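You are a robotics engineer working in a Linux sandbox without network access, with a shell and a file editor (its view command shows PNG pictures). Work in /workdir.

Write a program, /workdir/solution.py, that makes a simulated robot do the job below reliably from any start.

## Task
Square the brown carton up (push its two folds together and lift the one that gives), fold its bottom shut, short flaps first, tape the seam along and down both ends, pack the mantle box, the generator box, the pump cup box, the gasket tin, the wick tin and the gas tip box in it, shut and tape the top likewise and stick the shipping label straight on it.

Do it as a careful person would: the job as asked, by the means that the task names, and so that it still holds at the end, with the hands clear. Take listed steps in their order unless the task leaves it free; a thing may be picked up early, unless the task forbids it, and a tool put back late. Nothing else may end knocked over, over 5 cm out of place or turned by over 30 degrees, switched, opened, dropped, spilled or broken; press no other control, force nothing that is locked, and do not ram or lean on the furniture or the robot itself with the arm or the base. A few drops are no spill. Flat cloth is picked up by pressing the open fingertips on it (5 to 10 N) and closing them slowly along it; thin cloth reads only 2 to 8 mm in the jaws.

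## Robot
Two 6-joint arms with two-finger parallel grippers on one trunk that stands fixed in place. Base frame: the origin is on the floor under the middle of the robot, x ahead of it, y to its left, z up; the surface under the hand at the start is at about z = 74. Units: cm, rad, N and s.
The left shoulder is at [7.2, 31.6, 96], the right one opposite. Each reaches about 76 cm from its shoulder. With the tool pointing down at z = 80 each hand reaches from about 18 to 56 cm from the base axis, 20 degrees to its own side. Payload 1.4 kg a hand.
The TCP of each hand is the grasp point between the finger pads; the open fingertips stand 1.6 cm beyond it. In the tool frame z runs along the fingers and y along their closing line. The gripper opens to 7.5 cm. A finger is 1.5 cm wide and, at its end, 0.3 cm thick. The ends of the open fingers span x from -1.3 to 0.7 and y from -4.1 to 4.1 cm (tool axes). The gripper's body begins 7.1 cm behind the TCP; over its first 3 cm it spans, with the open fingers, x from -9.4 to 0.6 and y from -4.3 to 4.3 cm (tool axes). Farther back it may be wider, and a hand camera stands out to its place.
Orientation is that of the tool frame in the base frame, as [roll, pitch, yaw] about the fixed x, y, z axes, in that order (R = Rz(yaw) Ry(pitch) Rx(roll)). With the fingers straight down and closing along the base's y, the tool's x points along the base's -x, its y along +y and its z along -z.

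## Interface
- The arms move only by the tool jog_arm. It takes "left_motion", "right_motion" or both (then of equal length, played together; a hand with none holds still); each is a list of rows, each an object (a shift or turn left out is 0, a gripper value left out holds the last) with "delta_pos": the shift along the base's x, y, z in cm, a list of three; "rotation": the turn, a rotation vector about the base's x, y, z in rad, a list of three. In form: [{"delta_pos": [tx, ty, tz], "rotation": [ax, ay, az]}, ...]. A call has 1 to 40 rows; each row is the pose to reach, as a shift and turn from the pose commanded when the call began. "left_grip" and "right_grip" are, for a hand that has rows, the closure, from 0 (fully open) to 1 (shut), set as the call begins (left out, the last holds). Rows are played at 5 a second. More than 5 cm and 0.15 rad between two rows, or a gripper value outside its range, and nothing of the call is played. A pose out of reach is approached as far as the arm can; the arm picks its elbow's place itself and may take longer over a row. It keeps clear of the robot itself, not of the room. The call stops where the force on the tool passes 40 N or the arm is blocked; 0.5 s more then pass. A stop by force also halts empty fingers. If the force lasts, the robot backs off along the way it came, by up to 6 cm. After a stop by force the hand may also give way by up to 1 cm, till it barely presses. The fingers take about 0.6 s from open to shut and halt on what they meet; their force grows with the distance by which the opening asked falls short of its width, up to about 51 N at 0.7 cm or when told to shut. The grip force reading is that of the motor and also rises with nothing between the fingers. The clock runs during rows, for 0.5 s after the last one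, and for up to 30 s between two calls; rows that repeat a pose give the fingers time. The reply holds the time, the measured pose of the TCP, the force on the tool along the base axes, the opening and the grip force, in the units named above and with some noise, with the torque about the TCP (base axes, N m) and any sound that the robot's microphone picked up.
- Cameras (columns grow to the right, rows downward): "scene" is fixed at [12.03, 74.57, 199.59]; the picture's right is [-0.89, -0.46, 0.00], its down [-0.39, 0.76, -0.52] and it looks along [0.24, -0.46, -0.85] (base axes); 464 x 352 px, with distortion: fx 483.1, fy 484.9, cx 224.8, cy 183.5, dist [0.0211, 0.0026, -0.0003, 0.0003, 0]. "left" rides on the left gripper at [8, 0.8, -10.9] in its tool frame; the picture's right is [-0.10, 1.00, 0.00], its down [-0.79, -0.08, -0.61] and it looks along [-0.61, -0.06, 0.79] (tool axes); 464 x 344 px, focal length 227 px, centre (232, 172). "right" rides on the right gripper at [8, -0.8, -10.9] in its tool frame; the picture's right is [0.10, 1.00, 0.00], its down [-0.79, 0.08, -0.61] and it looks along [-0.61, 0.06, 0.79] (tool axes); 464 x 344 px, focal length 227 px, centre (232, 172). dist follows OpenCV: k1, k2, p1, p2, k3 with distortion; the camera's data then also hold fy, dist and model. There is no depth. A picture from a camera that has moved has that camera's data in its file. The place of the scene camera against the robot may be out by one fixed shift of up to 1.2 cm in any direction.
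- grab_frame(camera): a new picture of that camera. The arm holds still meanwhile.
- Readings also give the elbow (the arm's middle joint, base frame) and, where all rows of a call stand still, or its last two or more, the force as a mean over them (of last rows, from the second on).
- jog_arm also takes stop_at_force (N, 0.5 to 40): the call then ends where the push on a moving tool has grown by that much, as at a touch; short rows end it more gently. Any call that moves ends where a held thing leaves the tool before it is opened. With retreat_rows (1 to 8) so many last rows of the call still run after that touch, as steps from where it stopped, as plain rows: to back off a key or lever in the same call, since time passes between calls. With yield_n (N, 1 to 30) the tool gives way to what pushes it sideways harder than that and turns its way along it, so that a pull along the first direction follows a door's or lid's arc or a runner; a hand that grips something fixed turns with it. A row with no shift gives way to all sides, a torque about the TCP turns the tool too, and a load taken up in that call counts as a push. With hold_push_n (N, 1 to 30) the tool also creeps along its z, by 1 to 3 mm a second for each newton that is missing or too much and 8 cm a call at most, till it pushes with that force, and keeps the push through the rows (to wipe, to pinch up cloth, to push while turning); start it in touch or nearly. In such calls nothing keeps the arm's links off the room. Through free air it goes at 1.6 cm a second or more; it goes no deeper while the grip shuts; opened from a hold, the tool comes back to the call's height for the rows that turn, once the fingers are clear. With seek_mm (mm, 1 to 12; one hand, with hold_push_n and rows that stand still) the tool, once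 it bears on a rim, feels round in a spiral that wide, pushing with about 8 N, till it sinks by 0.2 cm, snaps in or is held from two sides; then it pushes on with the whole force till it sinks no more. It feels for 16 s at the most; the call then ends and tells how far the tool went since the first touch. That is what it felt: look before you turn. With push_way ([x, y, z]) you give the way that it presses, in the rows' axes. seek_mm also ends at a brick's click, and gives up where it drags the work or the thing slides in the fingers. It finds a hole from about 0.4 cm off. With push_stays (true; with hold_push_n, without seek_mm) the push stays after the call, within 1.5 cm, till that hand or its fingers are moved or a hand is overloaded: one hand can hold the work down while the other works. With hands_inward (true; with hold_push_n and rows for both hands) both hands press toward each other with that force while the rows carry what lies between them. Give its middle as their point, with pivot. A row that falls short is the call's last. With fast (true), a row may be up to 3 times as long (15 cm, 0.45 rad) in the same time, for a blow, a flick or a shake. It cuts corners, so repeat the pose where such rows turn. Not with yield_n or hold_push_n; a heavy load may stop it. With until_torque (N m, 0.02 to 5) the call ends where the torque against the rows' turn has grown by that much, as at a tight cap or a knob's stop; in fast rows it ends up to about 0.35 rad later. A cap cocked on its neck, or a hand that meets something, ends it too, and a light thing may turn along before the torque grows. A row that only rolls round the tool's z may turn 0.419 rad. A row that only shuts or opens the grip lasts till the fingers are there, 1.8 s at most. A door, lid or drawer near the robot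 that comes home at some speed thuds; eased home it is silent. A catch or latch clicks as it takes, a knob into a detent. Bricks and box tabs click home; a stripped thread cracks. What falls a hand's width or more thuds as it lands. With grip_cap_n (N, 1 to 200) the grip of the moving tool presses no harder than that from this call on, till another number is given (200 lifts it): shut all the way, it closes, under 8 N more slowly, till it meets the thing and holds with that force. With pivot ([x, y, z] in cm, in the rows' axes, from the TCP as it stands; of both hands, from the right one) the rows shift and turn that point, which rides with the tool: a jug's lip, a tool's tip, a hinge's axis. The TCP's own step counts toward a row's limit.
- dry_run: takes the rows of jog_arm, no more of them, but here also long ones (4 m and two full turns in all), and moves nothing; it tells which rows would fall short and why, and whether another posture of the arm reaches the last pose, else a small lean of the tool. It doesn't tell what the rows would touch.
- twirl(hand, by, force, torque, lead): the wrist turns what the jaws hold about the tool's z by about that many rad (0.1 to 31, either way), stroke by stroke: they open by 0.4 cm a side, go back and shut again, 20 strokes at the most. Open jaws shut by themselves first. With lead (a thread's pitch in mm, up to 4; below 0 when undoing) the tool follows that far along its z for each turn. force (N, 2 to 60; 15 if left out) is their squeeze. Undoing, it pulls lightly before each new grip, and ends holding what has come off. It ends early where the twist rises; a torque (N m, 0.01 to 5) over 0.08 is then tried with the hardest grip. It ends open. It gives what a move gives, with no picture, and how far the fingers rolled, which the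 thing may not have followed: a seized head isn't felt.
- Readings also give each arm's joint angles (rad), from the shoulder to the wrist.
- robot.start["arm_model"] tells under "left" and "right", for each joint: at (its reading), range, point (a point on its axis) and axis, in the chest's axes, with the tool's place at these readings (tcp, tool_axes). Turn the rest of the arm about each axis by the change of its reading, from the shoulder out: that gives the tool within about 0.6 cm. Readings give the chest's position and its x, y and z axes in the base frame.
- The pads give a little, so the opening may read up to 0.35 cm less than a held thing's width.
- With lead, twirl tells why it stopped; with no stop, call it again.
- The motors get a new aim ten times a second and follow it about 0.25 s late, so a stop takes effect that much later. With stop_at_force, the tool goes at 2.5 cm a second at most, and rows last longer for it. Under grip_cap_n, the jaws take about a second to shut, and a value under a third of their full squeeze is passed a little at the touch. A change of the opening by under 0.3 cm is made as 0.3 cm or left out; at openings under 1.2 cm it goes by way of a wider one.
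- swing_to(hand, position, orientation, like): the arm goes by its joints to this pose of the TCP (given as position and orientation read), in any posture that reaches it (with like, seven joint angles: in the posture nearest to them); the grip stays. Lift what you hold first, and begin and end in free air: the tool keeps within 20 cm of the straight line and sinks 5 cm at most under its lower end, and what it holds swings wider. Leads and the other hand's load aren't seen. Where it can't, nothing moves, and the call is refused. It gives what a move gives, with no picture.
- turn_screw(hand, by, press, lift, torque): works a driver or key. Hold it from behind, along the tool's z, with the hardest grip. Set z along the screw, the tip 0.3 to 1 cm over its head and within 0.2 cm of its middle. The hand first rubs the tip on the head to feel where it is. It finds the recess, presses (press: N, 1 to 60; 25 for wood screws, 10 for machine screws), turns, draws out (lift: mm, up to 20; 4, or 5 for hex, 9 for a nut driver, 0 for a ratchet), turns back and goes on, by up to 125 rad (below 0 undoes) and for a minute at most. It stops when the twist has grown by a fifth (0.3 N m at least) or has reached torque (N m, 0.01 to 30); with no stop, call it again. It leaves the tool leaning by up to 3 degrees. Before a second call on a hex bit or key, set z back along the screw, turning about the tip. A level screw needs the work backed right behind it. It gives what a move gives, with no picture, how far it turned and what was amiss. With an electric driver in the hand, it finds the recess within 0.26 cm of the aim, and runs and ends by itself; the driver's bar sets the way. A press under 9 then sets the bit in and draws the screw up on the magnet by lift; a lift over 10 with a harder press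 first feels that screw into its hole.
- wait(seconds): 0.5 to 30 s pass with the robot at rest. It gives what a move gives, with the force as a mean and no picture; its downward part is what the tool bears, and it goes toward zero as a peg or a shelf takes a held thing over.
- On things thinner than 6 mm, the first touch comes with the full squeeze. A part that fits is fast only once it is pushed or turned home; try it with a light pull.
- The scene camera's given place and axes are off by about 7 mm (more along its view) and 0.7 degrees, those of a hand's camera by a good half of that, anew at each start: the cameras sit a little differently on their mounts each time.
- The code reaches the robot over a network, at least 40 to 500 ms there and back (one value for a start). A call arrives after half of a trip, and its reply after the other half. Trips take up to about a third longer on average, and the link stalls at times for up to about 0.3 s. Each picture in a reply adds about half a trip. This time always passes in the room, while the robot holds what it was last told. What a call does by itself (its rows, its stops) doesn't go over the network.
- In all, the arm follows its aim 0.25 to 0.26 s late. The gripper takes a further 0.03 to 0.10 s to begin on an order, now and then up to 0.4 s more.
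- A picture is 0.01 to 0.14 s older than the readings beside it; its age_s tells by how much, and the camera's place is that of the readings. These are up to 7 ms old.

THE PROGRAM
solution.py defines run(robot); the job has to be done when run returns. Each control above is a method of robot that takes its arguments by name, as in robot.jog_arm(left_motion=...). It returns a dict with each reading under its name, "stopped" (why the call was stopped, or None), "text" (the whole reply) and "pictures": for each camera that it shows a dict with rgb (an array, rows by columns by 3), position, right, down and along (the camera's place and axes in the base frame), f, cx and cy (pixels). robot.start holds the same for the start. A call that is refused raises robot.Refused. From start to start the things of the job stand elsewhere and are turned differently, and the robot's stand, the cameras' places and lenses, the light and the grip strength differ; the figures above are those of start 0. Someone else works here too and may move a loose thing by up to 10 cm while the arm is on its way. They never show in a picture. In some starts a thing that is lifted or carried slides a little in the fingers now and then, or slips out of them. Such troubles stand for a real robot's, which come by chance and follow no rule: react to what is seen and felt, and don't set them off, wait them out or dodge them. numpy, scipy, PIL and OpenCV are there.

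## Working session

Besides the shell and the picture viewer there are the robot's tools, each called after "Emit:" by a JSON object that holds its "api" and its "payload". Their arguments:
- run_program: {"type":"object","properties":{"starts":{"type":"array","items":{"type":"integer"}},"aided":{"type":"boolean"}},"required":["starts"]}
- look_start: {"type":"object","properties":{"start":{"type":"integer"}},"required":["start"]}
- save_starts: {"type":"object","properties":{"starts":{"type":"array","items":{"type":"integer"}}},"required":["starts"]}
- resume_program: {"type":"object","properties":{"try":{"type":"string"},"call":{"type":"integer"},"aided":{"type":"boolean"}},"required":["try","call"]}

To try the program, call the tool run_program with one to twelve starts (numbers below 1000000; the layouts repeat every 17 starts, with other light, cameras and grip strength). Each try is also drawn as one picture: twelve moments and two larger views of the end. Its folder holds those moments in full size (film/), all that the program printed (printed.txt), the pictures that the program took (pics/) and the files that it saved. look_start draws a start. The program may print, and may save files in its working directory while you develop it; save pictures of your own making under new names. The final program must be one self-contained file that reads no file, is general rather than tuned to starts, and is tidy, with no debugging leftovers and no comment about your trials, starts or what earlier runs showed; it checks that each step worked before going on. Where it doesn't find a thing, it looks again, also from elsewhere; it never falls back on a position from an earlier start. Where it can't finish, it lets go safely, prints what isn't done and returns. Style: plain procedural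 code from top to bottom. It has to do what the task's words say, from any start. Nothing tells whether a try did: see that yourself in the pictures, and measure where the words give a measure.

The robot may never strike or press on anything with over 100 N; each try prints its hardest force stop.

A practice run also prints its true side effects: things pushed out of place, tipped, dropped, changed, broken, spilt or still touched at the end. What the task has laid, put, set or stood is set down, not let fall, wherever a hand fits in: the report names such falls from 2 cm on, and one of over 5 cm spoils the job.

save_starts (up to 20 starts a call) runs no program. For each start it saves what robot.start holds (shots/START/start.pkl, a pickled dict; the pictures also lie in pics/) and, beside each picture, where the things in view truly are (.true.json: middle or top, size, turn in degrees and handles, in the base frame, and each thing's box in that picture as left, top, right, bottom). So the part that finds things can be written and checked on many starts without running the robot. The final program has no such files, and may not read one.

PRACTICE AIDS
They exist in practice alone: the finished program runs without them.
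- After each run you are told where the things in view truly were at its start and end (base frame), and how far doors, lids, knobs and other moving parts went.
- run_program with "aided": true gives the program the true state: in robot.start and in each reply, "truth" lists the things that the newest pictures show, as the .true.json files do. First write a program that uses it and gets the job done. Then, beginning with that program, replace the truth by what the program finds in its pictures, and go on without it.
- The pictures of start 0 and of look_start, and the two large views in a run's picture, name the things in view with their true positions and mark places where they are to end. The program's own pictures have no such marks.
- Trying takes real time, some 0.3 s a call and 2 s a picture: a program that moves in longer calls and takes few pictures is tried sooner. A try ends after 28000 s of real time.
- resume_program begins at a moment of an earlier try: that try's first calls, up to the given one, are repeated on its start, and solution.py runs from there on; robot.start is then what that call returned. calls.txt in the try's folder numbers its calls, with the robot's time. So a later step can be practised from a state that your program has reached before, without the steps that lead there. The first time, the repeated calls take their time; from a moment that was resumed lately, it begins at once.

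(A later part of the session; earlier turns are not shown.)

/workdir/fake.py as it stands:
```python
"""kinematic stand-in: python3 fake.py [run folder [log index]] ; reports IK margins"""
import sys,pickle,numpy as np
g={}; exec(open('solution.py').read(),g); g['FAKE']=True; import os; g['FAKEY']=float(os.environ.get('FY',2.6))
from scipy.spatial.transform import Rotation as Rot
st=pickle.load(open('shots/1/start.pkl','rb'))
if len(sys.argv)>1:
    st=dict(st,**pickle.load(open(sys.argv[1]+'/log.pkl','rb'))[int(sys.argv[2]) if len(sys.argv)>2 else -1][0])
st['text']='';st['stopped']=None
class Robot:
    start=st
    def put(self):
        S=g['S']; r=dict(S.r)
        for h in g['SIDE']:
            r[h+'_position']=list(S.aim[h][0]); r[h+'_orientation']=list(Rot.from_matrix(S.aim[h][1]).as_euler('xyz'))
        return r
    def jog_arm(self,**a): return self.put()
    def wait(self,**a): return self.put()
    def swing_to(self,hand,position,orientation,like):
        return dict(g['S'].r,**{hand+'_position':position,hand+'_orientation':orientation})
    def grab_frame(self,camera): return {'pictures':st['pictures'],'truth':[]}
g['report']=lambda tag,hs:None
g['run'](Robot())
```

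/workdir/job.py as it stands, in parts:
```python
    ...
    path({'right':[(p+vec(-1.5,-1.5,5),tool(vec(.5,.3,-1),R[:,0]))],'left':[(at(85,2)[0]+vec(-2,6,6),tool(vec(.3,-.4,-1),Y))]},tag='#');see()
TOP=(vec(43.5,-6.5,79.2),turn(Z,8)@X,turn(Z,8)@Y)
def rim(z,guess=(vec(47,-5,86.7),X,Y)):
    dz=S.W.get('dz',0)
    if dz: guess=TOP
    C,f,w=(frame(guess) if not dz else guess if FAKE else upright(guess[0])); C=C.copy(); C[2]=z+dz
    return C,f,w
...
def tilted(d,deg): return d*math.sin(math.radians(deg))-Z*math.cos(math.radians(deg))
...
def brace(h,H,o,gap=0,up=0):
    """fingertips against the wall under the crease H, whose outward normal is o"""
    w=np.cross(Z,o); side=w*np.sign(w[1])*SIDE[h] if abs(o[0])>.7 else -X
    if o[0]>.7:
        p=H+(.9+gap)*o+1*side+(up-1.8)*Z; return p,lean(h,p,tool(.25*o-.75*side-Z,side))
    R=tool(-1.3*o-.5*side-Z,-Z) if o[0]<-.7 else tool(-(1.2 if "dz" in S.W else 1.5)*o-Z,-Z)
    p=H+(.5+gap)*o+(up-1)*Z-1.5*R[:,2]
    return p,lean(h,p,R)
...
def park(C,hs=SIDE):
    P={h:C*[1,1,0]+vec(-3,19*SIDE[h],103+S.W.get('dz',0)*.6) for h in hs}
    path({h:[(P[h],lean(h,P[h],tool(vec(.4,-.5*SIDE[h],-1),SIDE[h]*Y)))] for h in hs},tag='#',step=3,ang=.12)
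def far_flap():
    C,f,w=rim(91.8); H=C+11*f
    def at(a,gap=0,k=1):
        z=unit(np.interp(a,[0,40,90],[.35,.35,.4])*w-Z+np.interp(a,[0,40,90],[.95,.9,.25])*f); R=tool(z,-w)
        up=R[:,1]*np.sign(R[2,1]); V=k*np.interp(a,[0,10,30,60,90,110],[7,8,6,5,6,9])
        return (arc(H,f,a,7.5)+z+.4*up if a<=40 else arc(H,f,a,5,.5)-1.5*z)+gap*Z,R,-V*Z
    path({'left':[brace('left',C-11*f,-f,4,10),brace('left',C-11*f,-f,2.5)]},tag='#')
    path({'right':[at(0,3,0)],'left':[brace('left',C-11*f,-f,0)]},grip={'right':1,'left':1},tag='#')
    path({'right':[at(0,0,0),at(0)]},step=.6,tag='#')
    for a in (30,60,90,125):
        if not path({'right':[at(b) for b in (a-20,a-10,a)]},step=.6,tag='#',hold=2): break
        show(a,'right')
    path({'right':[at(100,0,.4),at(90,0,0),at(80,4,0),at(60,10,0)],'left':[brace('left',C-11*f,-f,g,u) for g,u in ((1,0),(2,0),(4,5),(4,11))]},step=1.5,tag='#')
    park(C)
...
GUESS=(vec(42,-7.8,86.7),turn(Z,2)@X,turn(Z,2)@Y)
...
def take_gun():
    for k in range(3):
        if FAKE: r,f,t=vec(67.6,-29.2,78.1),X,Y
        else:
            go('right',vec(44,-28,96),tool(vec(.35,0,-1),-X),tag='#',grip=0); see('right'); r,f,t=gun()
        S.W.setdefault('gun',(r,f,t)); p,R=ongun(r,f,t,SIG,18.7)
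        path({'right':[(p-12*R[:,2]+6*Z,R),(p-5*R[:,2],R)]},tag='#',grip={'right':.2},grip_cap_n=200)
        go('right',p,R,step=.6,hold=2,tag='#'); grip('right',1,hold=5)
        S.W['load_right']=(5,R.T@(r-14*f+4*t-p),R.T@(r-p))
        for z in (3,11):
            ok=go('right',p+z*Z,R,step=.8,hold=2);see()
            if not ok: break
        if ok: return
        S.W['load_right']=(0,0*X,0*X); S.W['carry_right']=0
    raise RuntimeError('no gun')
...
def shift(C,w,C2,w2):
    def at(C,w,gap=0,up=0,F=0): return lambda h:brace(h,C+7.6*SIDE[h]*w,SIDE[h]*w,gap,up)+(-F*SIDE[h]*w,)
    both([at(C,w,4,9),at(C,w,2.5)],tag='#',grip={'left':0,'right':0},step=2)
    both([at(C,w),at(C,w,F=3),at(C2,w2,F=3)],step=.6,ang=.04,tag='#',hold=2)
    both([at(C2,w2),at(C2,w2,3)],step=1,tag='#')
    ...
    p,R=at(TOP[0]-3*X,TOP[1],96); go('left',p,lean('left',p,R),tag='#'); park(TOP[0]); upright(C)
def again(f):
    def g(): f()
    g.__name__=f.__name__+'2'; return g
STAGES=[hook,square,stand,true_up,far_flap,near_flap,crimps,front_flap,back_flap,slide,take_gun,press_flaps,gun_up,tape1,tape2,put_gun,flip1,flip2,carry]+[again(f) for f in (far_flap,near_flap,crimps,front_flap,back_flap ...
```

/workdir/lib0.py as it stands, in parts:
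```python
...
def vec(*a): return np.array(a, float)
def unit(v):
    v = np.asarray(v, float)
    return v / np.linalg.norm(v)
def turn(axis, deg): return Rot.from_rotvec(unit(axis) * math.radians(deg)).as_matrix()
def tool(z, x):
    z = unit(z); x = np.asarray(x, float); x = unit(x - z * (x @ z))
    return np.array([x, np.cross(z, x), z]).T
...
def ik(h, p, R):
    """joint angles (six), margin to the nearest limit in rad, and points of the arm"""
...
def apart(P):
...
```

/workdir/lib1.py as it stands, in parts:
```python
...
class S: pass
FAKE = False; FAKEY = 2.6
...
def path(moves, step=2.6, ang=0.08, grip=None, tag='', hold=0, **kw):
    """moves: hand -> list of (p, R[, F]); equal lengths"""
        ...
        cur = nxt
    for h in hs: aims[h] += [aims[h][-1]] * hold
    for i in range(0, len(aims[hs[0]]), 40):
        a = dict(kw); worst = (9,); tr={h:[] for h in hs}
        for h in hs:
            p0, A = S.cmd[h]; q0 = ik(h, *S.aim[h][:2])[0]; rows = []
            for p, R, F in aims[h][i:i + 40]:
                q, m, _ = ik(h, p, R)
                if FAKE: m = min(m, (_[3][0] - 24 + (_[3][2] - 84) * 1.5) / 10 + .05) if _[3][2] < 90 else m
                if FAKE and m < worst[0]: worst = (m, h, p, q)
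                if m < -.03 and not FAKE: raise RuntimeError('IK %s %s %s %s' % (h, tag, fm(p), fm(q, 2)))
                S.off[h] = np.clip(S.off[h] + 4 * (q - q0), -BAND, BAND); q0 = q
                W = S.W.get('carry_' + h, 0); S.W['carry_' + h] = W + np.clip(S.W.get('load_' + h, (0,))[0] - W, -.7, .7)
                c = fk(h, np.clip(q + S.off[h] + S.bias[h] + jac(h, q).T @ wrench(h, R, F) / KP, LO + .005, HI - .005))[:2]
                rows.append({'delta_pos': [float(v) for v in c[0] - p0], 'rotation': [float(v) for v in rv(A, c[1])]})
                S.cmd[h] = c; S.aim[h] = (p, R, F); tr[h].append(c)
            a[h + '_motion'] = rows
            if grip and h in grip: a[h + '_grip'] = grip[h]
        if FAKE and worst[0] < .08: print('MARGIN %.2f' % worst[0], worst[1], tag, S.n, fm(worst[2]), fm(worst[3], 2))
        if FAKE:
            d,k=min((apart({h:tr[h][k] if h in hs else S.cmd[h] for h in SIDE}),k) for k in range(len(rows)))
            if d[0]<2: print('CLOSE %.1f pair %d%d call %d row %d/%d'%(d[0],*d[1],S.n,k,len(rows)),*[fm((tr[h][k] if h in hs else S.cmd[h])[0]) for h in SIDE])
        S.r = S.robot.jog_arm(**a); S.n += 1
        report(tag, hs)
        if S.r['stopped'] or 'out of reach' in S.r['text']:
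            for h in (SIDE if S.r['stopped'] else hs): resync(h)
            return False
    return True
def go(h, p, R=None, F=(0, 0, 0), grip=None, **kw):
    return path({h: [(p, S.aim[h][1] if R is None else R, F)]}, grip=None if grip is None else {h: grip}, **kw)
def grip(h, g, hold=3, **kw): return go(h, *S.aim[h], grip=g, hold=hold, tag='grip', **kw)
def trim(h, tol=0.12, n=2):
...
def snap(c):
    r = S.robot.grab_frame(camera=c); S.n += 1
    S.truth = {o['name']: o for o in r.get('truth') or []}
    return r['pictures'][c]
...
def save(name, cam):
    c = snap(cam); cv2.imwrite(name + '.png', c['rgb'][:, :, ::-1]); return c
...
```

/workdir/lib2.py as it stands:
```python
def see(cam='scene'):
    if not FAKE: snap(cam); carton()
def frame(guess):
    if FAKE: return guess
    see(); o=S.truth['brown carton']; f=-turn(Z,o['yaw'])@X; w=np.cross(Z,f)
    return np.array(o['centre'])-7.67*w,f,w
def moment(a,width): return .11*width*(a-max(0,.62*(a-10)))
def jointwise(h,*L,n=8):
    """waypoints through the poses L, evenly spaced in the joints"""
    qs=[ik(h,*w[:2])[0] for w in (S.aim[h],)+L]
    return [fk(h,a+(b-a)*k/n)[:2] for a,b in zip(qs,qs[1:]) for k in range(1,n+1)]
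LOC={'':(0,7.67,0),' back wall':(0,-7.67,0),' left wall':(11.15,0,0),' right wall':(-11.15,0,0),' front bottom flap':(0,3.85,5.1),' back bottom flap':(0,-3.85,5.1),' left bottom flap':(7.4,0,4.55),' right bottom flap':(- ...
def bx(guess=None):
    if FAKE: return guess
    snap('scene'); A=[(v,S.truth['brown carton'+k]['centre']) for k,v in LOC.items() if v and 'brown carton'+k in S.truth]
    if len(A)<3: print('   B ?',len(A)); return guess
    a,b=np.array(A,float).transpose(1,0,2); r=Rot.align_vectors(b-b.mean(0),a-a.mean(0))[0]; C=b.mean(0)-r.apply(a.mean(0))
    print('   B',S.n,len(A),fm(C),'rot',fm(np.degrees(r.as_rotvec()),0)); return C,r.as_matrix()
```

View /workdir/runs/104_start1/film.png

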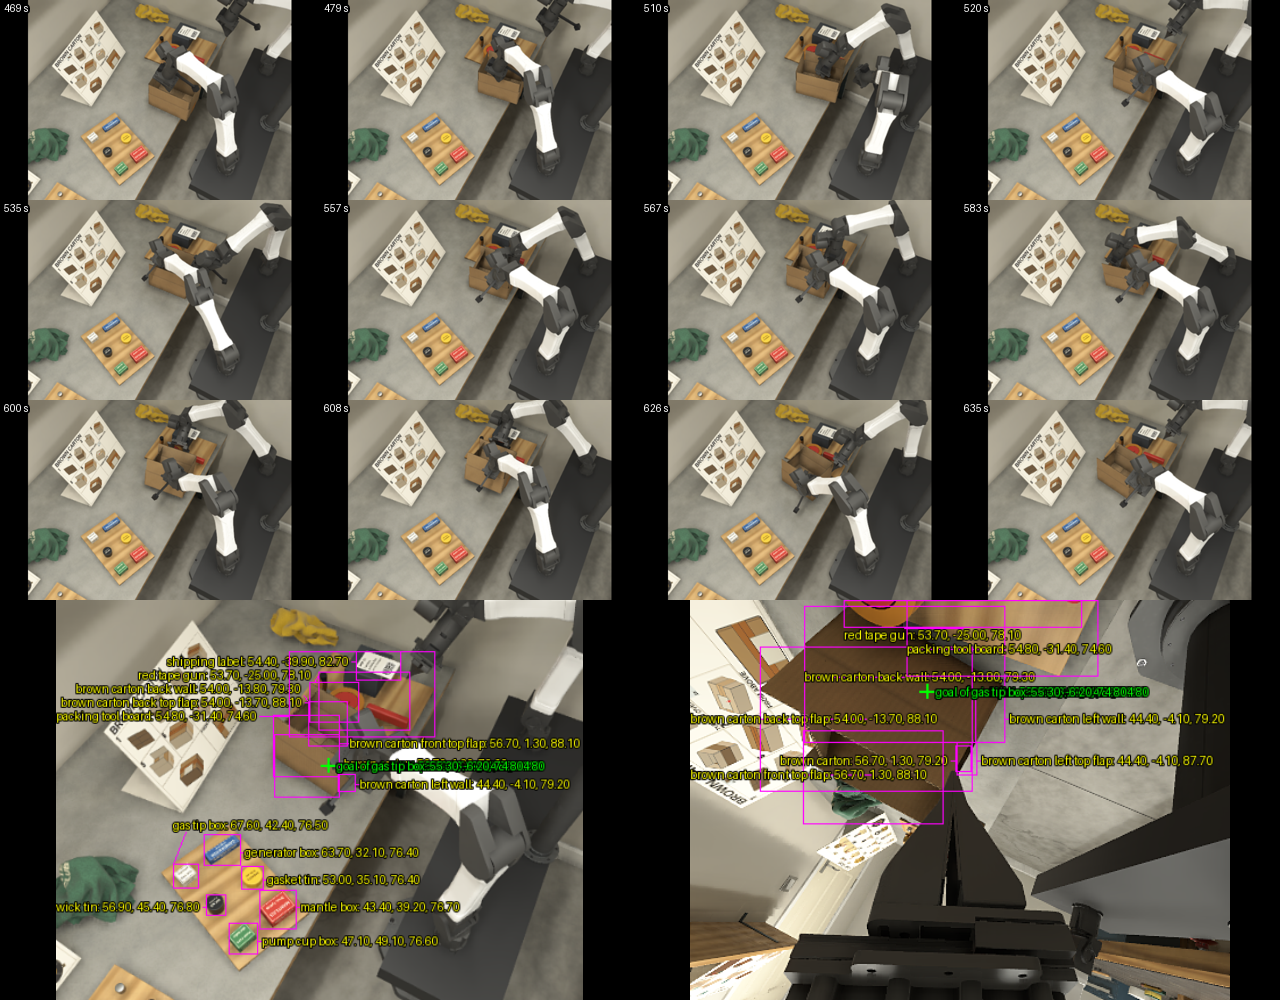

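```bash
cd /workdir
python3 - <<'E'
s=open('job.py').read()
s=s.replace("TOP=(vec(43.5,-6.5,79.2),turn(Z,8)@X,turn(Z,8)@Y)","TOP=(vec(46,-4,79.2),turn(Z,0)@X,turn(Z,0)@Y)")
s=s.replace("brace('left',C-11*f,-f,4,10)","brace('left',C-11*f,-f,3,10)")
open('job.py','w').write(s)
s=open('lib1.py').read()
s=s.replace("                if FAKE and m < worst[0]","                if FAKE and (p+R@vec(8,0,-10.9))[2]<92: m=min(m,((p+R@vec(8,0,-10.9))[0]-15.5)/10)\n                if FAKE and m < worst[0]")
s=s.replace("            return False\n    return True","            if 'out of reach' in S.r['text']: raise RuntimeError('reach')\n            return False\n    return True")
open('lib1.py','w').write(s)
E
python3 mk.py runs/098_start1 flip2 back_flap2 | grep -v CLOSE
```

```text
-- carry 225
-- far_flap2 233
-- near_flap2 242
-- crimps2 250
-- front_flap2 269
-- back_flap2 277
resume call 225
```

Emit:
{"api": "resume_program", "payload": {"try": "runs/098_start1", "call": 225, "aided": true}}

```text
start 1: the program crashed; ended at 492 s after 13 calls; force stops 0; side effects: none; picture: runs/105_start1/film.png
truly, at the start (base frame, cm): brown carton middle [51.4, 10.1, 74.2], turned -88.0 degrees; mantle box middle [43.4, 39.2, 76.7], turned 67.0 degrees; brown carton inside top [46.9, 9.9, 81.8], turned -88.0 degrees; generator box middle [63.7, 32.1, 76.4], turned 68.0 degrees; pump cup box middle [47.1, 49.1, 76.6], turned 72.0 degrees; gasket tin middle [53.0, 35.1, 76.4], turned 67.0 degrees; wick tin middle [56.9, 45.4, 76.8], turned 72.0 degrees; gas tip box middle [67.6, 42.4, 76.5], turned 72.0 degrees; shipping label middle [54.4, -39.9, 82.7], turned -89.0 degrees; brown carton back bottom flap middle [43.0, -5.2, 75.1], turned to 0.0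 degrees (shut 90.0, open 0.0); brown carton front bottom flap middle [42.5, 9.8, 74.2], turned to 0.0 degrees (shut 90.0, open 0.0); brown carton left bottom flap middle [42.8, 13.3, 74.8], turned to 0.0 degrees (shut 90.0, open 0.0); brown carton back wall middle [51.9, -4.9, 75.1], turned to 178.0 degrees (shut 90.0, open 0.0); brown carton left wall middle [51.3, 13.6, 74.8], turned to 2.0 degrees (shut 90.0, open 0.0); brown carton back top flap middle [60.7, -4.7, 75.1], turned to 0.0 degrees (shut 90.0, open 0.0); red tape gun middle [53.5, -24.4, 78.1], turned 1.0 degrees
truly, at the end (base frame, cm): brown carton middle [45.9, 3.0, 79.2], turned -1.0 degrees; mantle box middle [43.4, 39.2, 76.7], turned 67.0 degrees; brown carton inside top [45.8, -4.7, 74.8], turned -1.0 degrees; generator box middle [63.7, 32.1, 76.4], turned 68.0 degrees; pump cup box middle [47.1, 49.1, 76.6], turned 72.0 degrees; gasket tin middle [53.0, 35.1, 76.4], turned 67.0 degrees; wick tin middle [56.9, 45.4, 76.8], turned 72.0 degrees; gas tip box middle [67.6, 42.4, 76.5], turned 72.0 degrees; shipping label middle [54.4, -39.9, 82.7], turned -89.0 degrees; brown carton left top flap middle [34.7, -4.5, 87.7], turned to 1.2 degrees (shut 90.0, open 0.0); brown carton left wall middle [34.6, -4.5, 79.2], turned to 89.5 degrees (shut 90.0, open 0.0); brown carton back top flap middle [45.7, -12.3, 88.1], turned to 0.7 degrees (shut 90.0, open 0.0); brown carton left bottom flap middle [38.5, -4.5, 74.7], turned to 91.3 degrees (shut 90.0, open 0.0); brown carton front top flap middle [45.9, 3.1, 88.1], turned to -1.3 degrees (shut 90.0, open 0.0); brown carton back wall middle [45.7, -12.4, 79.2], turned to 90.5 degrees (shut 90.0, open 0.0); brown carton front bottom flap middle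 [45.8, -0.8, 74.2], turned to 90.3 degrees (shut 90.0, open 0.0)
truly, parts that move: brown carton back bottom flap turns from 90 (shut) to 0 (open) degrees: 0 at the start, 0 to 0 on the way, 0 at the end; brown carton front bottom flap turns from 90 (shut) to 0 (open) degrees: 0 at the start, 0 to 90.3 on the way, 90.3 at the end; brown carton left bottom flap turns from 90 (shut) to 0 (open) degrees: 0 at the start, 0 to 91.3 on the way, 91.3 at the end; brown carton back wall turns from 90 (shut) to 0 (open) degrees: 178 at the start, 90.5 to 178 on the way, 90.5 at the end; brown carton left wall turns from 90 (shut) to 0 (open) degrees: 2 at the start, 2 to 89.5 on the way, 89.5 at the end; brown carton back top flap turns from 90 (shut) to 0 (open) degrees: 0 at the start, 0 to 0.7 on the way, 0.7 at the end; brown carton front top flap turns from 90 (shut) to 0 (open) degrees: -1.1 at the start, -2.3 to -1.1 on the way, -1.3 at the end; brown carton left top flap turns from 90 (shut) to 0 (open) degrees: 1.3 at the start, 1.2 to 1.3 on the way, 1.2 at the end
-- carry 225
   B 226 4 [42.8 3.2 79.2] rot [1 -180 -0]
229 grip l p[42.7 10.8 90.0] e[0.0 -0.1 -0.2] a[0 0 0] F[-2 0 2] w0.27  
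230  l p[46.0 3.6 90.3] e[-0.0 -0.1 -0.4] a[0 0 0] F[-5 4 -1] w0.27  
   B 231 4 [45.7 -4.6 79.3] rot [-2 -179 -1]
233 grip l p[46.1 3.5 90.2] e[0.1 -0.2 -0.1] a[0 -0 0] F[1 -0 2] w2.95  
   B ? 2
-- far_flap2 236
   B ? 2
238 # l p[30.7 -3.7 87.6] e[-0.2 -0.2 3.3] a[0 0 0] F[-1 -2 3] w2.95  left hand out of reach, approached as far as the arm can: row 19 (row 19: the arm would meet the robot's body; short by 1.1 cm and 0.0 rad)
Traceback (most recent call last):
  File "solution.py", line 578, in run
    print('--',f.__name__,S.n); f()
                                ~^^
  File "solution.py", line 563, in g
    def g(): f()
             ~^^
  File "solution.py", line 341, in far_flap
    path({'left':[brace('left',C-11*f,-f,3,10),brace('left',C-11*f,-f,2.5)]},tag='#')
    ~~~~^^^^^^^^^^^^^^^^^^^^^^^^^^^^^^^^^^^^^^^^^^^^^^^^^^^^^^^^^^^^^^^^^^^^^^^^^^^^^
  File "solution.py", line 150, in path
    if 'out of reach' in S.r['text']: raise RuntimeError('reach')
                                      ^^^^^^^^^^^^^^^^^^^^^^^^^^^
RuntimeError: reach
```

```bash
cd /workdir
cat >> lib0.py <<'E'
def body(p,R):
    P=np.array([p+R@vec(8,0,-10.9),p+R@vec(-4.4,0,-16.63)])
    return np.hypot(np.maximum(P[:,0]-21,0),np.maximum(P[:,2]-83,0)).min()-4.3
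E
python3 - <<'E'
s=open('lib1.py').read()
import re
a=s.index("                if FAKE: m = min(m, (_[3][0]"); b=s.index("                if FAKE and m < worst[0]")
s=s[:a]+"                if FAKE: m = min(m, body(p,R)/10+.04)\n"+s[b:]
open('lib1.py','w').write(s)
exec(open('lib0.py').read())
C=vec(46,-4,84.4); f,w=X,Y; o=-f; side=Y
Rr=tool(unit(.35*w-Z+.95*f),-w)
right=[(vec(54.5,-3.6,85.5),Rr),(vec(54.5,-3.6,92),Rr),(vec(49.5,-5,79.5),tool(unit(.4*w-Z+.25*f),-w))]
res=[]
for a in (.7,.85,1,1.3):
  for sd in (.2,.4,.6,.9):
    for roll in (-1.5,-1,-.5,0,.5,1,1.5,3):
      for dy in (0,2):
        R=tool(-a*o-sd*side-Z,-Z+roll*side); L=[C+11*o+dy*Y+(.5+g)*o-Z-1.5*R[:,2] for g in (0,2.5)]
        res.append((min(body(p,R) for p in L),min(apart({'left':(L[0],R),'right':r})[0] for r in right),min(ik('left',p,R)[1] for p in L),a,sd,roll,dy))
res.sort(key=lambda r:-min(r[0],r[1]+.5,r[2]*10))
for r in res[:12]: print(np.array(r))
E
```

```text
[3.89 3.72 0.97 0.85 0.2  3.   0.  ]
[3.22 2.93 0.95 0.85 0.4  3.   0.  ]
[4.94 2.65 1.07 0.7  0.2  3.   0.  ]
[2.97 3.86 0.89 1.   0.2  3.   0.  ]
[2.78 2.9  0.81 0.85 0.6  3.   0.  ]
[2.97 2.19 0.9  1.   0.2  3.   2.  ]
[2.67 2.32 0.66 0.85 0.9  3.   0.  ]
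[3.89 2.14 0.98 0.85 0.2  3.   2.  ]
[4.94 2.11 1.07 0.7  0.2  3.   2.  ]
[3.42 1.99 0.68 0.7  0.9  3.   0.  ]
[2.38 3.49 0.93 1.   0.4  3.   0.  ]
[2.38 1.85 0.84 1.   0.4  3.   2.  ]
```

```bash
cd /workdir; python3 - <<'E'
s=open('job.py').read()
s=s.replace('R=tool(-1.3*o-(.5*side','R=tool(-1.3*o-(.5*side').replace('R=tool(-1.3*o-.5*side-Z,-Z) if','R=tool(-1.1*o-.2*side-Z,side) if')
open('job.py','w').write(s)
s=open('lib2.py').read()
s=s.replace("if len(A)<3: print('   B ?',len(A)); return guess","""if len(A)<3:
        if 'brown carton' in S.truth and S.truth['brown carton']['centre'][2]<80:
            o=S.truth['brown carton']; M=turn(Z,o['yaw']); print('   B1',o['centre'],o['yaw']); return np.array(o['centre'])-7.67*M[:,1],M
        print('   B ?',len(A)); return guess""")
open('lib2.py','w').write(s)
E
grep -n "1.1\*o" job.py; python3 mk.py runs/098_start1 flip2 back_flap2 | head -8
```

```text
81:    R=tool(-1.1*o-.2*side-Z,side) if o[0]<-.7 else tool(-(1.2 if "dz" in S.W else 1.5)*o-Z,-Z)
-- carry 225
-- far_flap2 233
-- near_flap2 242
CLOSE 1.9 pair 34 call 244 row 5/8 [54.4 -3.7 82.0] [36.7 -4.0 91.8]
CLOSE 1.2 pair 34 call 245 row 2/5 [54.7 -3.7 82.1] [37.9 -4.0 91.0]
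CLOSE 1.3 pair 34 call 246 row 0/8 [55.0 -3.7 82.2] [38.1 -4.1 90.4]
CLOSE 1.9 pair 34 call 247 row 2/8 [57.3 -3.4 83.3] [38.6 -4.5 86.1]
-- crimps2 250Exception ignored on flushing sys.stdout:
BrokenPipeError: [Errno 32] Broken pipe
```

Emit:
{"api": "resume_program", "payload": {"try": "runs/098_start1", "call": 225, "aided": true}}

```text
start 1: the program ran to its end; ended at 629 s after 94 calls; force stops 0; side effects: none; picture: runs/106_start1/film.png
truly, at the start (base frame, cm): brown carton middle [51.4, 10.1, 74.2], turned -88.0 degrees; mantle box middle [43.4, 39.2, 76.7], turned 67.0 degrees; brown carton inside top [46.9, 9.9, 81.8], turned -88.0 degrees; generator box middle [63.7, 32.1, 76.4], turned 68.0 degrees; pump cup box middle [47.1, 49.1, 76.6], turned 72.0 degrees; gasket tin middle [53.0, 35.1, 76.4], turned 67.0 degrees; wick tin middle [56.9, 45.4, 76.8], turned 72.0 degrees; gas tip box middle [67.6, 42.4, 76.5], turned 72.0 degrees; shipping label middle [54.4, -39.9, 82.7], turned -89.0 degrees; brown carton back bottom flap middle [43.0, -5.2, 75.1], turned to 0.0 degrees (shut 90.0, open 0.0); brown carton front bottom flap middle [42.5, 9.8, 74.2], turned to 0.0 degrees (shut 90.0, open 0.0); brown carton left bottom flap middle [42.8, 13.3, 74.8], turned to 0.0 degrees (shut 90.0, open 0.0); brown carton back wall middle [51.9, -4.9, 75.1], turned to 178.0 degrees (shut 90.0, open 0.0); brown carton left wall middle [51.3, 13.6, 74.8], turned to 2.0 degrees (shut 90.0, open 0.0); brown carton back top flap middle [60.7, -4.7, 75.1], turned to 0.0 degrees (shut 90.0, open 0.0); red tape gun middle [53.5, -24.4, 78.1], turned 1.0 degrees
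truly, at the end (base frame, cm): brown carton middle [48.6, 2.6, 79.2], turned 2.0 degrees; mantle box middle [43.4, 39.2, 76.7], turned 67.0 degrees; brown carton inside top [48.8, -5.0, 74.8], turned 2.0 degrees; generator box middle [63.7, 32.1, 76.4], turned 68.0 degrees; pump cup box middle [47.1, 49.1, 76.6], turned 72.0 degrees; gasket tin middle [53.0, 35.1, 76.4], turned 67.0 degrees; wick tin middle [56.9, 45.4, 76.8], turned 72.0 degrees; gas tip box middle [67.6, 42.4, 76.5], turned 72.0 degrees; shipping label middle [54.4, -39.9, 82.7], turned -89.0 degrees; brown carton front top flap middle [48.6, -0.2, 86.9], turned to 48.0 degrees (shut 90.0, open 0.0); brown carton back top flap middle [49.0, -9.9, 86.8], turned to 48.3 degrees (shut 90.0, open 0.0); brown carton back wall middle [49.1, -12.7, 79.2], turned to 90.5 degrees (shut 90.0, open 0.0); brown carton left top flap middle [41.5, -5.2, 84.0], turned to 88.4 degrees (shut 90.0, open 0.0); red tape gun middle [53.7, -25.0, 78.1], turned 0.0 degrees; brown carton right top flap middle [56.2, -4.9, 84.0], turned to 88.1 degrees (shut 90.0, open 0.0); packing tool board middle [54.8, -31.4, 74.6], turned -89.0 degrees
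truly, parts that move: brown carton back bottom flap turns from 90 (shut) to 0 (open) degrees: 0 at the start, 0 to 90 on the way, 90 at the end; brown carton front bottom flap turns from 90 (shut) to 0 (open) degrees: 0 at the start, 0 to 90.3 on the way, 90.1 at the end; brown carton left bottom flap turns from 90 (shut) to 0 (open) degrees: 0 at the start, 0 to 91.3 on the way, 90.6 at the end; brown carton back wall turns from 90 (shut) to 0 (open) degrees: 178 at the start, 90.5 to 178 on the way, 90.5 at the end; brown carton left wall turns from 90 (shut) to 0 (open) degrees: 2 at the start, 2 to 89.5 on the way, 89.5 at the end; brown carton back top flap turns from 90 (shut) to 0 (open) degrees: 0 at the start, 0 to 90.3 on the way, 48.3 at the end; brown carton front top flap turns from 90 (shut) to 0 (open) degrees: -1.1 at the start, -2.3 to 90.3 on the way, 48 at the end; brown carton left top flap turns from 90 (shut) to 0 (open) degrees: 1.3 at the start, 1.2 to 160.3 on the way, 88.4 at the end
0.4 -0.4]   T 246 rtf=88 lw=90 lbf=91 | carton [46.0 3.0 79.2] y-1 t90
125 [1 0 -5] [-1.7 -0.5 -1.7]   T 248 rtf=126 lw=90 rbf=90 bbf=90 | carton [45.4 2.7 79.2] y-1 t90
-- near_flap2 250
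   B1 [47.3, 3.1, 79.2] 0.0
15 [3 -0 -1] [0.4 -0.0 -0.2]   T 255 ltf=19 rtf=69 rbf=90 lw=90 | carton [47.1 3.3 79.2] y0 t90
30 [3 -0 -2] [0.5 0.0 -0.2]   T 257 ltf=33 rtf=69 rbf=90 lw=90 | carton [46.9 3.3 79.2] y0 t90
60 [0 -0 -3] [0.4 0.0 0.1]   T 259 ltf=57 rtf=69 lw=90 rbf=90 | carton [46.9 3.3 79.2] y0 t90
90 [-2 -0 -3] [0.4 0.1 0.1]   T 261 ltf=85 rtf=69 lw=90 rbf=90 | carton [46.9 3.3 79.2] y0 t90
-- crimps2 263
   B1 [46.9, 3.3, 79.2] 0.0
4.4 [-0 -0 -4] [0.6 0.4 0.3]   T 270 ltf=110 lw=90 lbf=91 bbf=90 | carton [46.6 3.2 79.2] y0 t90
4.4 [-0 -0 -4] [0.5 0.3 0.2]   T 272 ltf=135 lw=90 lbf=91 bbf=90 fbf=90 | carton [46.6 3.2 79.2] y0 t90
2.0 [-0 0 -0] [0.3 0.4 -0.0]   T 274 ltf=160 lw=90 lbf=91 bbf=90 fbf=90 | carton [47.6 2.9 79.2] y-1 t90
   T 277 ltf=88 lw=90 rtf=68 lbf=91 | carton [46.6 2.8 79.2] y-2 t90
   B 278 4 [46.4 -4.8 79.2] rot [3 180 0]
4.4 [0 -0 -2] [0.1 0.2 0.3]   T 284 rtf=120 rbf=90 bbf=90 | carton [47.0 2.7 79.3] y-1 t90
4.4 [0 -0 -3] [0.5 0.2 1.2]   T 286 rtf=137 rbf=90 bbf=90 fbf=90 | carton [47.0 2.7 79.3] y-1 t90
2.0 [0 -0 -4] [0.5 0.2 1.2]   T 288 rtf=162 rbf=90 bbf=90 fbf=90 | carton [46.4 3.0 79.2] y-2 t90
   T 291 rtf=88 ltf=88 rbf=90 | carton [47.0 2.8 79.2] y-2 t90
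-- front_flap2 292
   B 293 3 [46.8 -4.9 79.2] rot [2 180 -1]
15 [-2 -5 0] [-1.0 -1.1 -1.0]   T 297 ftf=24 ltf=88 rtf=88 bbf=90 | carton [47.0 2.7 79.3] y-1 t90 | gun [53.7 -25.0 78.1] y0 t0
30 [0 -6 -4] [-1.0 -0.8 -1.4]   T 299 ftf=35 ltf=88 rtf=88 bbf=90 lw=90 | carton [46.9 2.8 79.3] y-1 t90
60 [2 -4 -6] [-1.0 0.2 -1.3]   T 301 ftf=56 ltf=88 rtf=88 bbf=90 lw=90 | carton [46.9 2.8 79.3] y-1 t90
102 [2 -1 -8] [-1.0 0.6 -0.2]   T 303 ftf=90 ltf=90 rtf=90 bbf=90 lw=90 | carton [46.9 2.8 79.2] y-1 t90
-- back_flap2 305
   B1 [48.1, 1.8, 79.2] -2.0
15 [2 9 -5] [-0.6 0.5 -0.8]   T 310 btf=18 ftf=48 ltf=88 rtf=88 fbf=90 lw=90 | carton [48.1 1.7 79.2] y-1 t90
30 [2 9 -5] [-0.7 0.5 -0.8]   T 312 btf=32 ftf=48 ltf=88 rtf=88 fbf=90 lw=90 | carton [48.1 1.7 79.2] y-1 t90
60 [3 5 -8] [-0.8 -0.4 -0.7]   T 314 btf=55 ftf=48 ltf=88 rtf=88 fbf=90 lw=90 | carton [48.1 1.7 79.2] y-1 t90
102 [4 2 -10] [-0.7 -0.7 0.5]   T 316 btf=90 ftf=48 ltf=90 rtf=90 bbf=90 lw=90 | carton [48.2 1.7 79.2] y-1 t90
   T 319 ftf=48 btf=48 ltf=88 rtf=88 | carton [48.6 2.6 79.2] y2 t90 | gun [53.7 -25.0 78.1] y0 t0
```

```bash
cd /workdir
python3 - <<'E'
s=open('job.py').read()
s=s.replace("def again(f):","""TAPE2=(vec(43,-6,79.2),turn(Z,8)@X,turn(Z,8)@Y)
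def slide2():
    C,f,w=rim(91.8); d=max(0,(C-TAPE2[0])@f)
    path({'left':[brace('left',C+11*f,f,2.5,11),brace('left',C+11*f,f,2.5)]},grip={'left':1},tag='#')
    path({'left':[brace('left',C+11*f,f,-d-.5)]},step=.6,tag='#',hold=2)
    path({'left':[brace('left',C+11*f,f,2-d),brace('left',C+11*f,f,2-d,11)]},tag='#'); park(C)
    C,f,w=rim(91); shift(C,w,vec(C[0],TAPE2[0][1],C[2]),TAPE2[2]); park(C); rim(91)
def again(f):""")
s=s.replace("front_flap,back_flap,take_gun,press_flaps,gun_up,tape1,tape2,put_gun)]","front_flap,back_flap)]+[slide2]+[again(f) for f in (take_gun,press_flaps,gun_up,tape1,tape2,put_gun)]")
s=s.replace("    if dz: guess=TOP\n","    if dz: guess=TAPE2 if guess is GUESS else TOP\n")
s=s.replace("S.W.setdefault('gun',(r,f,t))","S.W['gun']=(r,f,t)")
open('job.py','w').write(s)
E
python3 mk.py runs/106_start1 back_flap2
```

```text
-- slide2 319
-- take_gun2 327
-- press_flaps2 332
-- gun_up2 336
CLOSE [67 -29 91] [66 -29 93] [66 -29 95] [65 -29 97] [64 -29 99] [63 -29 101] [64 -29 99] [65 -29 97] [65 -28 95] [64 -27 93] [63 -25 92] [61 -23 91] [62 -21 90] [62 -20 89] [61 -18 89] [61 -17 88] [60 -15 88] [59 -14 87] [59 -12 86] [59 -11 86] [59 -9 85] [58 -7 84] [58 -6 84] [57 -4 83]
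-- tape12 338
-- tape22 344
MARGIN 0.06 right # 352 [18.7 -11.7 93.7] [0.11 -0.51 3.00 -0.02 0.47 1.29]
MARGIN 0.08 right # 353 [19.0 -11.5 94.0] [0.12 -0.51 2.98 0.00 0.48 1.32]
-- put_gun2 357
CLOSE [27 -8 81] [28 -8 82] [28 -8 83] [28 -8 85] [28 -8 86] [28 -8 87] [29 -8 87] [30 -8 88] [32 -8 88] [33 -7 89] [34 -7 89] [35 -7 90] [38 -7 91] [42 -8 91] [45 -9 92] [48 -10 92] [51 -11 92] [54 -13 92] [57 -16 92] [60 -19 93] [62 -23 95] [63 -25 97] [63 -27 99] [63 -29 101] [64 -29 99] [65 -29 96] [66 -29 94] [67 -29 91] [67 -29 89] [68 -29 86]
resume call 319
```

Emit:
{"api": "resume_program", "payload": {"try": "runs/106_start1", "call": 319, "aided": true}}

```text
start 1: the program ran to its end; ended at 794 s after 81 calls; force stops 0; side effects: none; picture: runs/107_start1/film.png
truly, at the start (base frame, cm): brown carton middle [51.4, 10.1, 74.2], turned -88.0 degrees; mantle box middle [43.4, 39.2, 76.7], turned 67.0 degrees; brown carton inside top [46.9, 9.9, 81.8], turned -88.0 degrees; generator box middle [63.7, 32.1, 76.4], turned 68.0 degrees; pump cup box middle [47.1, 49.1, 76.6], turned 72.0 degrees; gasket tin middle [53.0, 35.1, 76.4], turned 67.0 degrees; wick tin middle [56.9, 45.4, 76.8], turned 72.0 degrees; gas tip box middle [67.6, 42.4, 76.5], turned 72.0 degrees; shipping label middle [54.4, -39.9, 82.7], turned -89.0 degrees; brown carton back bottom flap middle [43.0, -5.2, 75.1], turned to 0.0 degrees (shut 90.0, open 0.0); brown carton front bottom flap middle [42.5, 9.8, 74.2], turned to 0.0 degrees (shut 90.0, open 0.0); brown carton left bottom flap middle [42.8, 13.3, 74.8], turned to 0.0 degrees (shut 90.0, open 0.0); brown carton back wall middle [51.9, -4.9, 75.1], turned to 178.0 degrees (shut 90.0, open 0.0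); brown carton left wall middle [51.3, 13.6, 74.8], turned to 2.0 degrees (shut 90.0, open 0.0); brown carton back top flap middle [60.7, -4.7, 75.1], turned to 0.0 degrees (shut 90.0, open 0.0); red tape gun middle [53.5, -24.4, 78.1], turned 1.0 degrees
truly, at the end (base frame, cm): brown carton middle [40.4, 0.5, 79.2], turned 15.0 degrees; mantle box middle [43.4, 39.2, 76.7], turned 67.0 degrees; brown carton inside top [42.4, -6.9, 74.8], turned 15.0 degrees; generator box middle [63.7, 32.1, 76.4], turned 68.0 degrees; pump cup box middle [47.1, 49.1, 76.6], turned 72.0 degrees; gasket tin middle [53.0, 35.1, 76.4], turned 67.0 degrees; wick tin middle [56.9, 45.4, 76.8], turned 72.0 degrees; gas tip box middle [67.6, 42.4, 76.5], turned 72.0 degrees; shipping label middle [54.4, -39.9, 82.7], turned -89.0 degrees; brown carton back top flap middle [43.5, -10.7, 84.3], turned to 90.1 degrees (shut 90.0, open 0.0); brown carton back wall middle [44.5, -14.3, 79.2], turned to 90.5 degrees (shut 90.0, open 0.0); brown carton front top flap middle [41.4, -3.2, 84.3], turned to 90.3 degrees (shut 90.0, open 0.0); red tape gun middle [53.7, -25.6, 78.1], turned -1.0 degrees; brown carton left top flap middle [35.3, -8.8, 83.9], turned to 90.0 degrees (shut 90.0, open 0.0); packing tool board middle [54.8, -31.4, 74.6], turned -89.0 degrees; brown carton right top flap middle [49.6, -5.0, 83.9], turned to 90.0 degrees (shut 90.0, open 0.0)
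truly, parts that move: brown carton back bottom flap turns from 90 (shut) to 0 (open) degrees: 0 at the start, 0 to 90 on the way, 90 at the end; brown carton front bottom flap turns from 90 (shut) to 0 (open) degrees: 0 at the start, 0 to 90.3 on the way, 90 at the end; brown carton left bottom flap turns from 90 (shut) to 0 (open) degrees: 0 at the start, 0 to 91.3 on the way, 90.6 at the end; brown carton back wall turns from 90 (shut) to 0 (open) degrees: 178 at the start, 90.5 to 178 on the way, 90.5 at the end; brown carton left wall turns from 90 (shut) to 0 (open) degrees: 2 at the start, 2 to 89.5 on the way, 89.5 at the end; brown carton back top flap turns from 90 (shut) to 0 (open) degrees: 0 at the start, 0 to 90.3 on the way, 90.1 at the end; brown carton front top flap turns from 90 (shut) to 0 (open) degrees: -1.1 at the start, -2.3 to 90.3 on the way, 90.3 at the end; brown carton left top flap turns from 90 (shut) to 0 (open) degrees: 1.3 at the start, 1.2 to 160.3 on the way, 90 at the end
6 0.5 79.2] y6 t90 | gun [32.9 -8.1 100.2] y7 t91
370 # r p[18.6 -9.9 100.6] e[-0.0 -0.1 -0.2] a[-0 1 -1] F[3 -1 2] w2.18  heard: rip, rip, rip
top read [-10.4 -0.4 0.8] true [-11.3 -0.3 0.3] lam 44 [0 1 -7]   T 371 ftf=90 rtf=90 btf=90 fbf=90 rbf=90 | carton [39.6 0.5 79.2] y6 t90 | gun [23.0 -9.4 98.9] y7 t90
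top read [-12.7 -0.1 -1.4] true [-14.0 0.1 -2.4] lam 47 [3 4 -3]   T 373 ftf=90 rtf=90 btf=90 fbf=90 rbf=90 | carton [39.6 0.5 79.2] y6 t90 | gun [19.7 -10.9 95.7] y17 t91
wall read [-11.8 -0.1 -2.2] true [-13.2 0.0 -3.2] lam 47 [7 6 -5]   T 375 ftf=90 rtf=90 btf=90 fbf=90 rbf=90 | carton [39.8 0.4 79.2] y7 t90 | gun [20.6 -10.9 95.0] y17 t91
376 # r p[17.3 -12.3 96.7] e[1.2 -0.2 0.2] a[-1 -4 -2] F[-2 -2 -5] w2.18  heard: rip
wall read [-9.9 -1.0 -1.2] true [-11.4 -1.0 -2.4] lam 51 [7 5 -4]   T 377 ftf=90 rtf=90 btf=90 fbf=90 rbf=90 | carton [40.5 0.4 79.2] y15 t90 | gun [21.6 -11.1 95.4] y14 t89
378 # r p[17.3 -12.3 95.7] e[1.2 -0.2 0.5] a[-1 -4 -2] F[-4 -3 -1] w2.18  heard: rip
wall read [-9.9 -1.0 -2.2] true [-11.4 -1.0 -3.5] lam 51 [10 9 -6]   T 379 ftf=90 rtf=90 btf=90 fbf=90 rbf=90 | carton [40.5 0.4 79.2] y15 t90 | gun [21.6 -11.1 94.3] y14 t89
wall read [-9.9 -0.9 -3.5] true [-11.4 -0.9 -4.8] lam 51 [12 11 -8]   T 381 ftf=90 rtf=90 btf=90 fbf=90 rbf=90 | carton [40.5 0.4 79.2] y15 t90 | gun [21.6 -11.0 93.0] y14 t89
382 # r p[19.2 -11.6 95.7] e[1.1 -0.1 0.3] a[-0 -4 -1] F[-6 -1 -9] w2.18  heard: rip
cut read [-9.8 -0.6 -3.9] true [-11.4 -0.8 -4.9] lam 43 [4 2 -2]   T 383 ftf=90 rtf=90 btf=90 fbf=90 rbf=90 | carton [40.5 0.4 79.2] y15 t90 | gun [23.3 -10.5 93.8] y15 t89
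384 # r p[20.8 -10.1 97.4] e[0.8 -0.1 0.6] a[0 -4 -1] F[-7 -5 -6] w2.18  heard: rip, snap
cut read [-10.0 -0.4 -3.7] true [-11.9 -0.3 -4.8] lam 35 [5 2 -1]   T 385 ftf=90 rtf=90 btf=90 fbf=90 rbf=90 | carton [40.6 0.4 79.2] y15 t90 | gun [24.7 -9.4 94.7] y9 t90
cut read [-10.3 0.0 -4.0] true [-12.3 0.3 -4.7] lam 27 [5 1 -2]   T 387 ftf=90 rtf=90 btf=90 fbf=90 rbf=90 | carton [40.7 0.4 79.2] y14 t90 | gun [26.4 -8.7 95.2] y8 t91
off read [-15.1 0.3 -4.4] true [-16.8 0.3 -4.8] lam 20 [-0 0 -1]   T 389 ftf=90 rtf=90 btf=90 fbf=90 rbf=90 | carton [40.7 0.4 79.2] y14 t90 | gun [23.8 -9.0 95.2] y8 t91
-- put_gun2 389
   T 395 btf=90 bbf=90 ftf=90 | carton [40.4 0.5 79.2] y15 t90 | gun [53.8 -25.6 86.1] y-1 t1
398 grip r p[49.2 -27.3 78.1] e[0.0 -0.0 0.0] a[-0 -0 0] F[1 -0 0] w5.28  
   T 400 btf=90 ftf=90 ltf=90 rtf=90 | carton [40.4 0.5 79.2] y15 t90 | gun [53.7 -25.6 78.1] y-1 t0
```

```bash
cd /workdir; python3 -c "
import cv2
im=cv2.imread('runs/107_start1/film.png'); cv2.imwrite('v/m.png',im[400:])"
```

```text
(no output)
```

View /workdir/v/m.png

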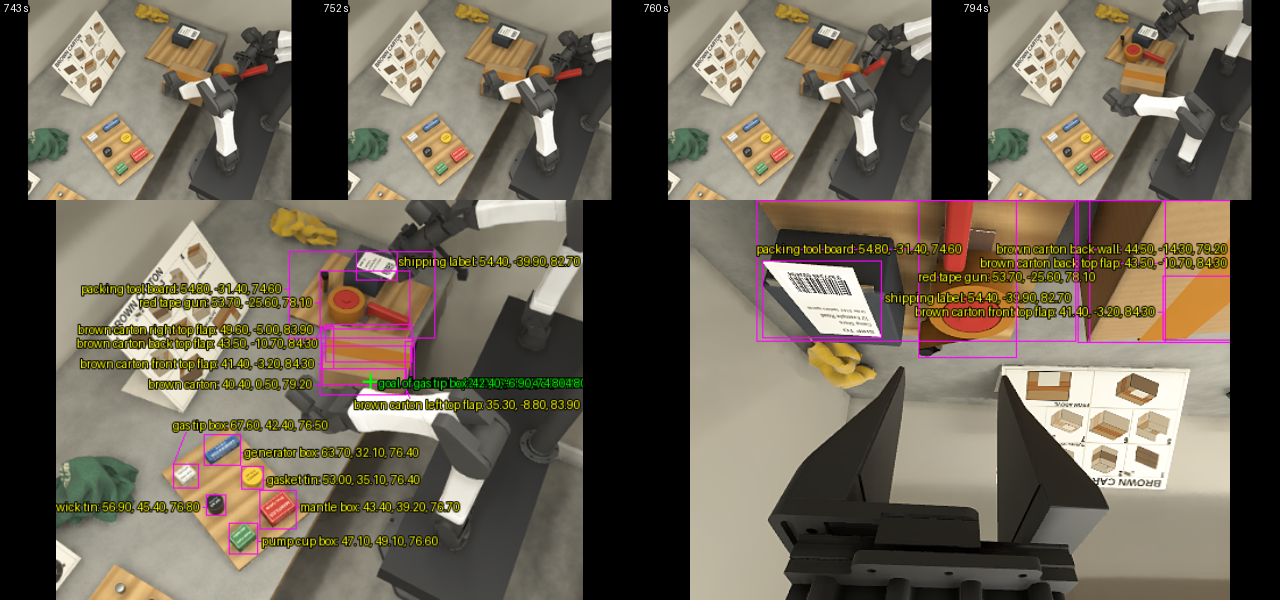

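```bash
cd /workdir; python3 - <<'E'
s=open('job.py').read()
s=s.replace("def again(f):","""def lab():
    if FAKE: return vec(54.4,-39.9,82.7),X
    snap('right'); T=S.truth; snap('scene'); o=dict(T,**S.truth)['shipping label']; print('   L',S.n,o['centre'],o['yaw'],o['tilt'],o['size'],o['foot_top_z'])
    return np.array(o['centre']),turn(Z,o['yaw']+90)@X
def onlabel(E,f,pit=20,d=.4,up=0): 
    R=tool(tilted(f,90-pit),np.cross(f,Z)); return E+d*f+up*Z,R
def take_label():
    c,f=lab(); E=c-5.7*f
    path({'right':jointwise('right',onlabel(E,f,40,-7,10),onlabel(E,f,20,-4,.5),n=4)},grip={'right':.55},tag='#',hold=2); trim('right'); FAKE or save('h0','right')
    go('right',*onlabel(E,f,20,1.2,0),step=.6,hold=2); FAKE or save('h1','right'); grip('right',1,hold=5); lab(); FAKE or save('h2','right')
    go('right',*onlabel(E,f,20,-1,1),step=.5,hold=2); lab(); FAKE or save('h3','right')
    go('right',*onlabel(E,f,20,-5,4),step=.6,hold=2); lab(); FAKE or save('h4','right')
    go('right',*onlabel(E,f,20,-9,13),step=1,hold=2); lab(); FAKE or save('h5','right')
def again(f):""")
s=s.rstrip()+"+[take_label]\n"
open('job.py','w').write(s)
E
python3 mk.py runs/107_start1 put_gun2
```

```text
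-- take_label 400
MARGIN 0.02 right # 400 [44.7 -39.9 83.2] [-0.23 0.67 2.78 -1.52 1.35 -1.65]
MARGIN 0.04 right  401 [45.3 -39.9 83.1] [-0.23 0.67 2.75 -1.50 1.36 -1.65]
resume call 400
```

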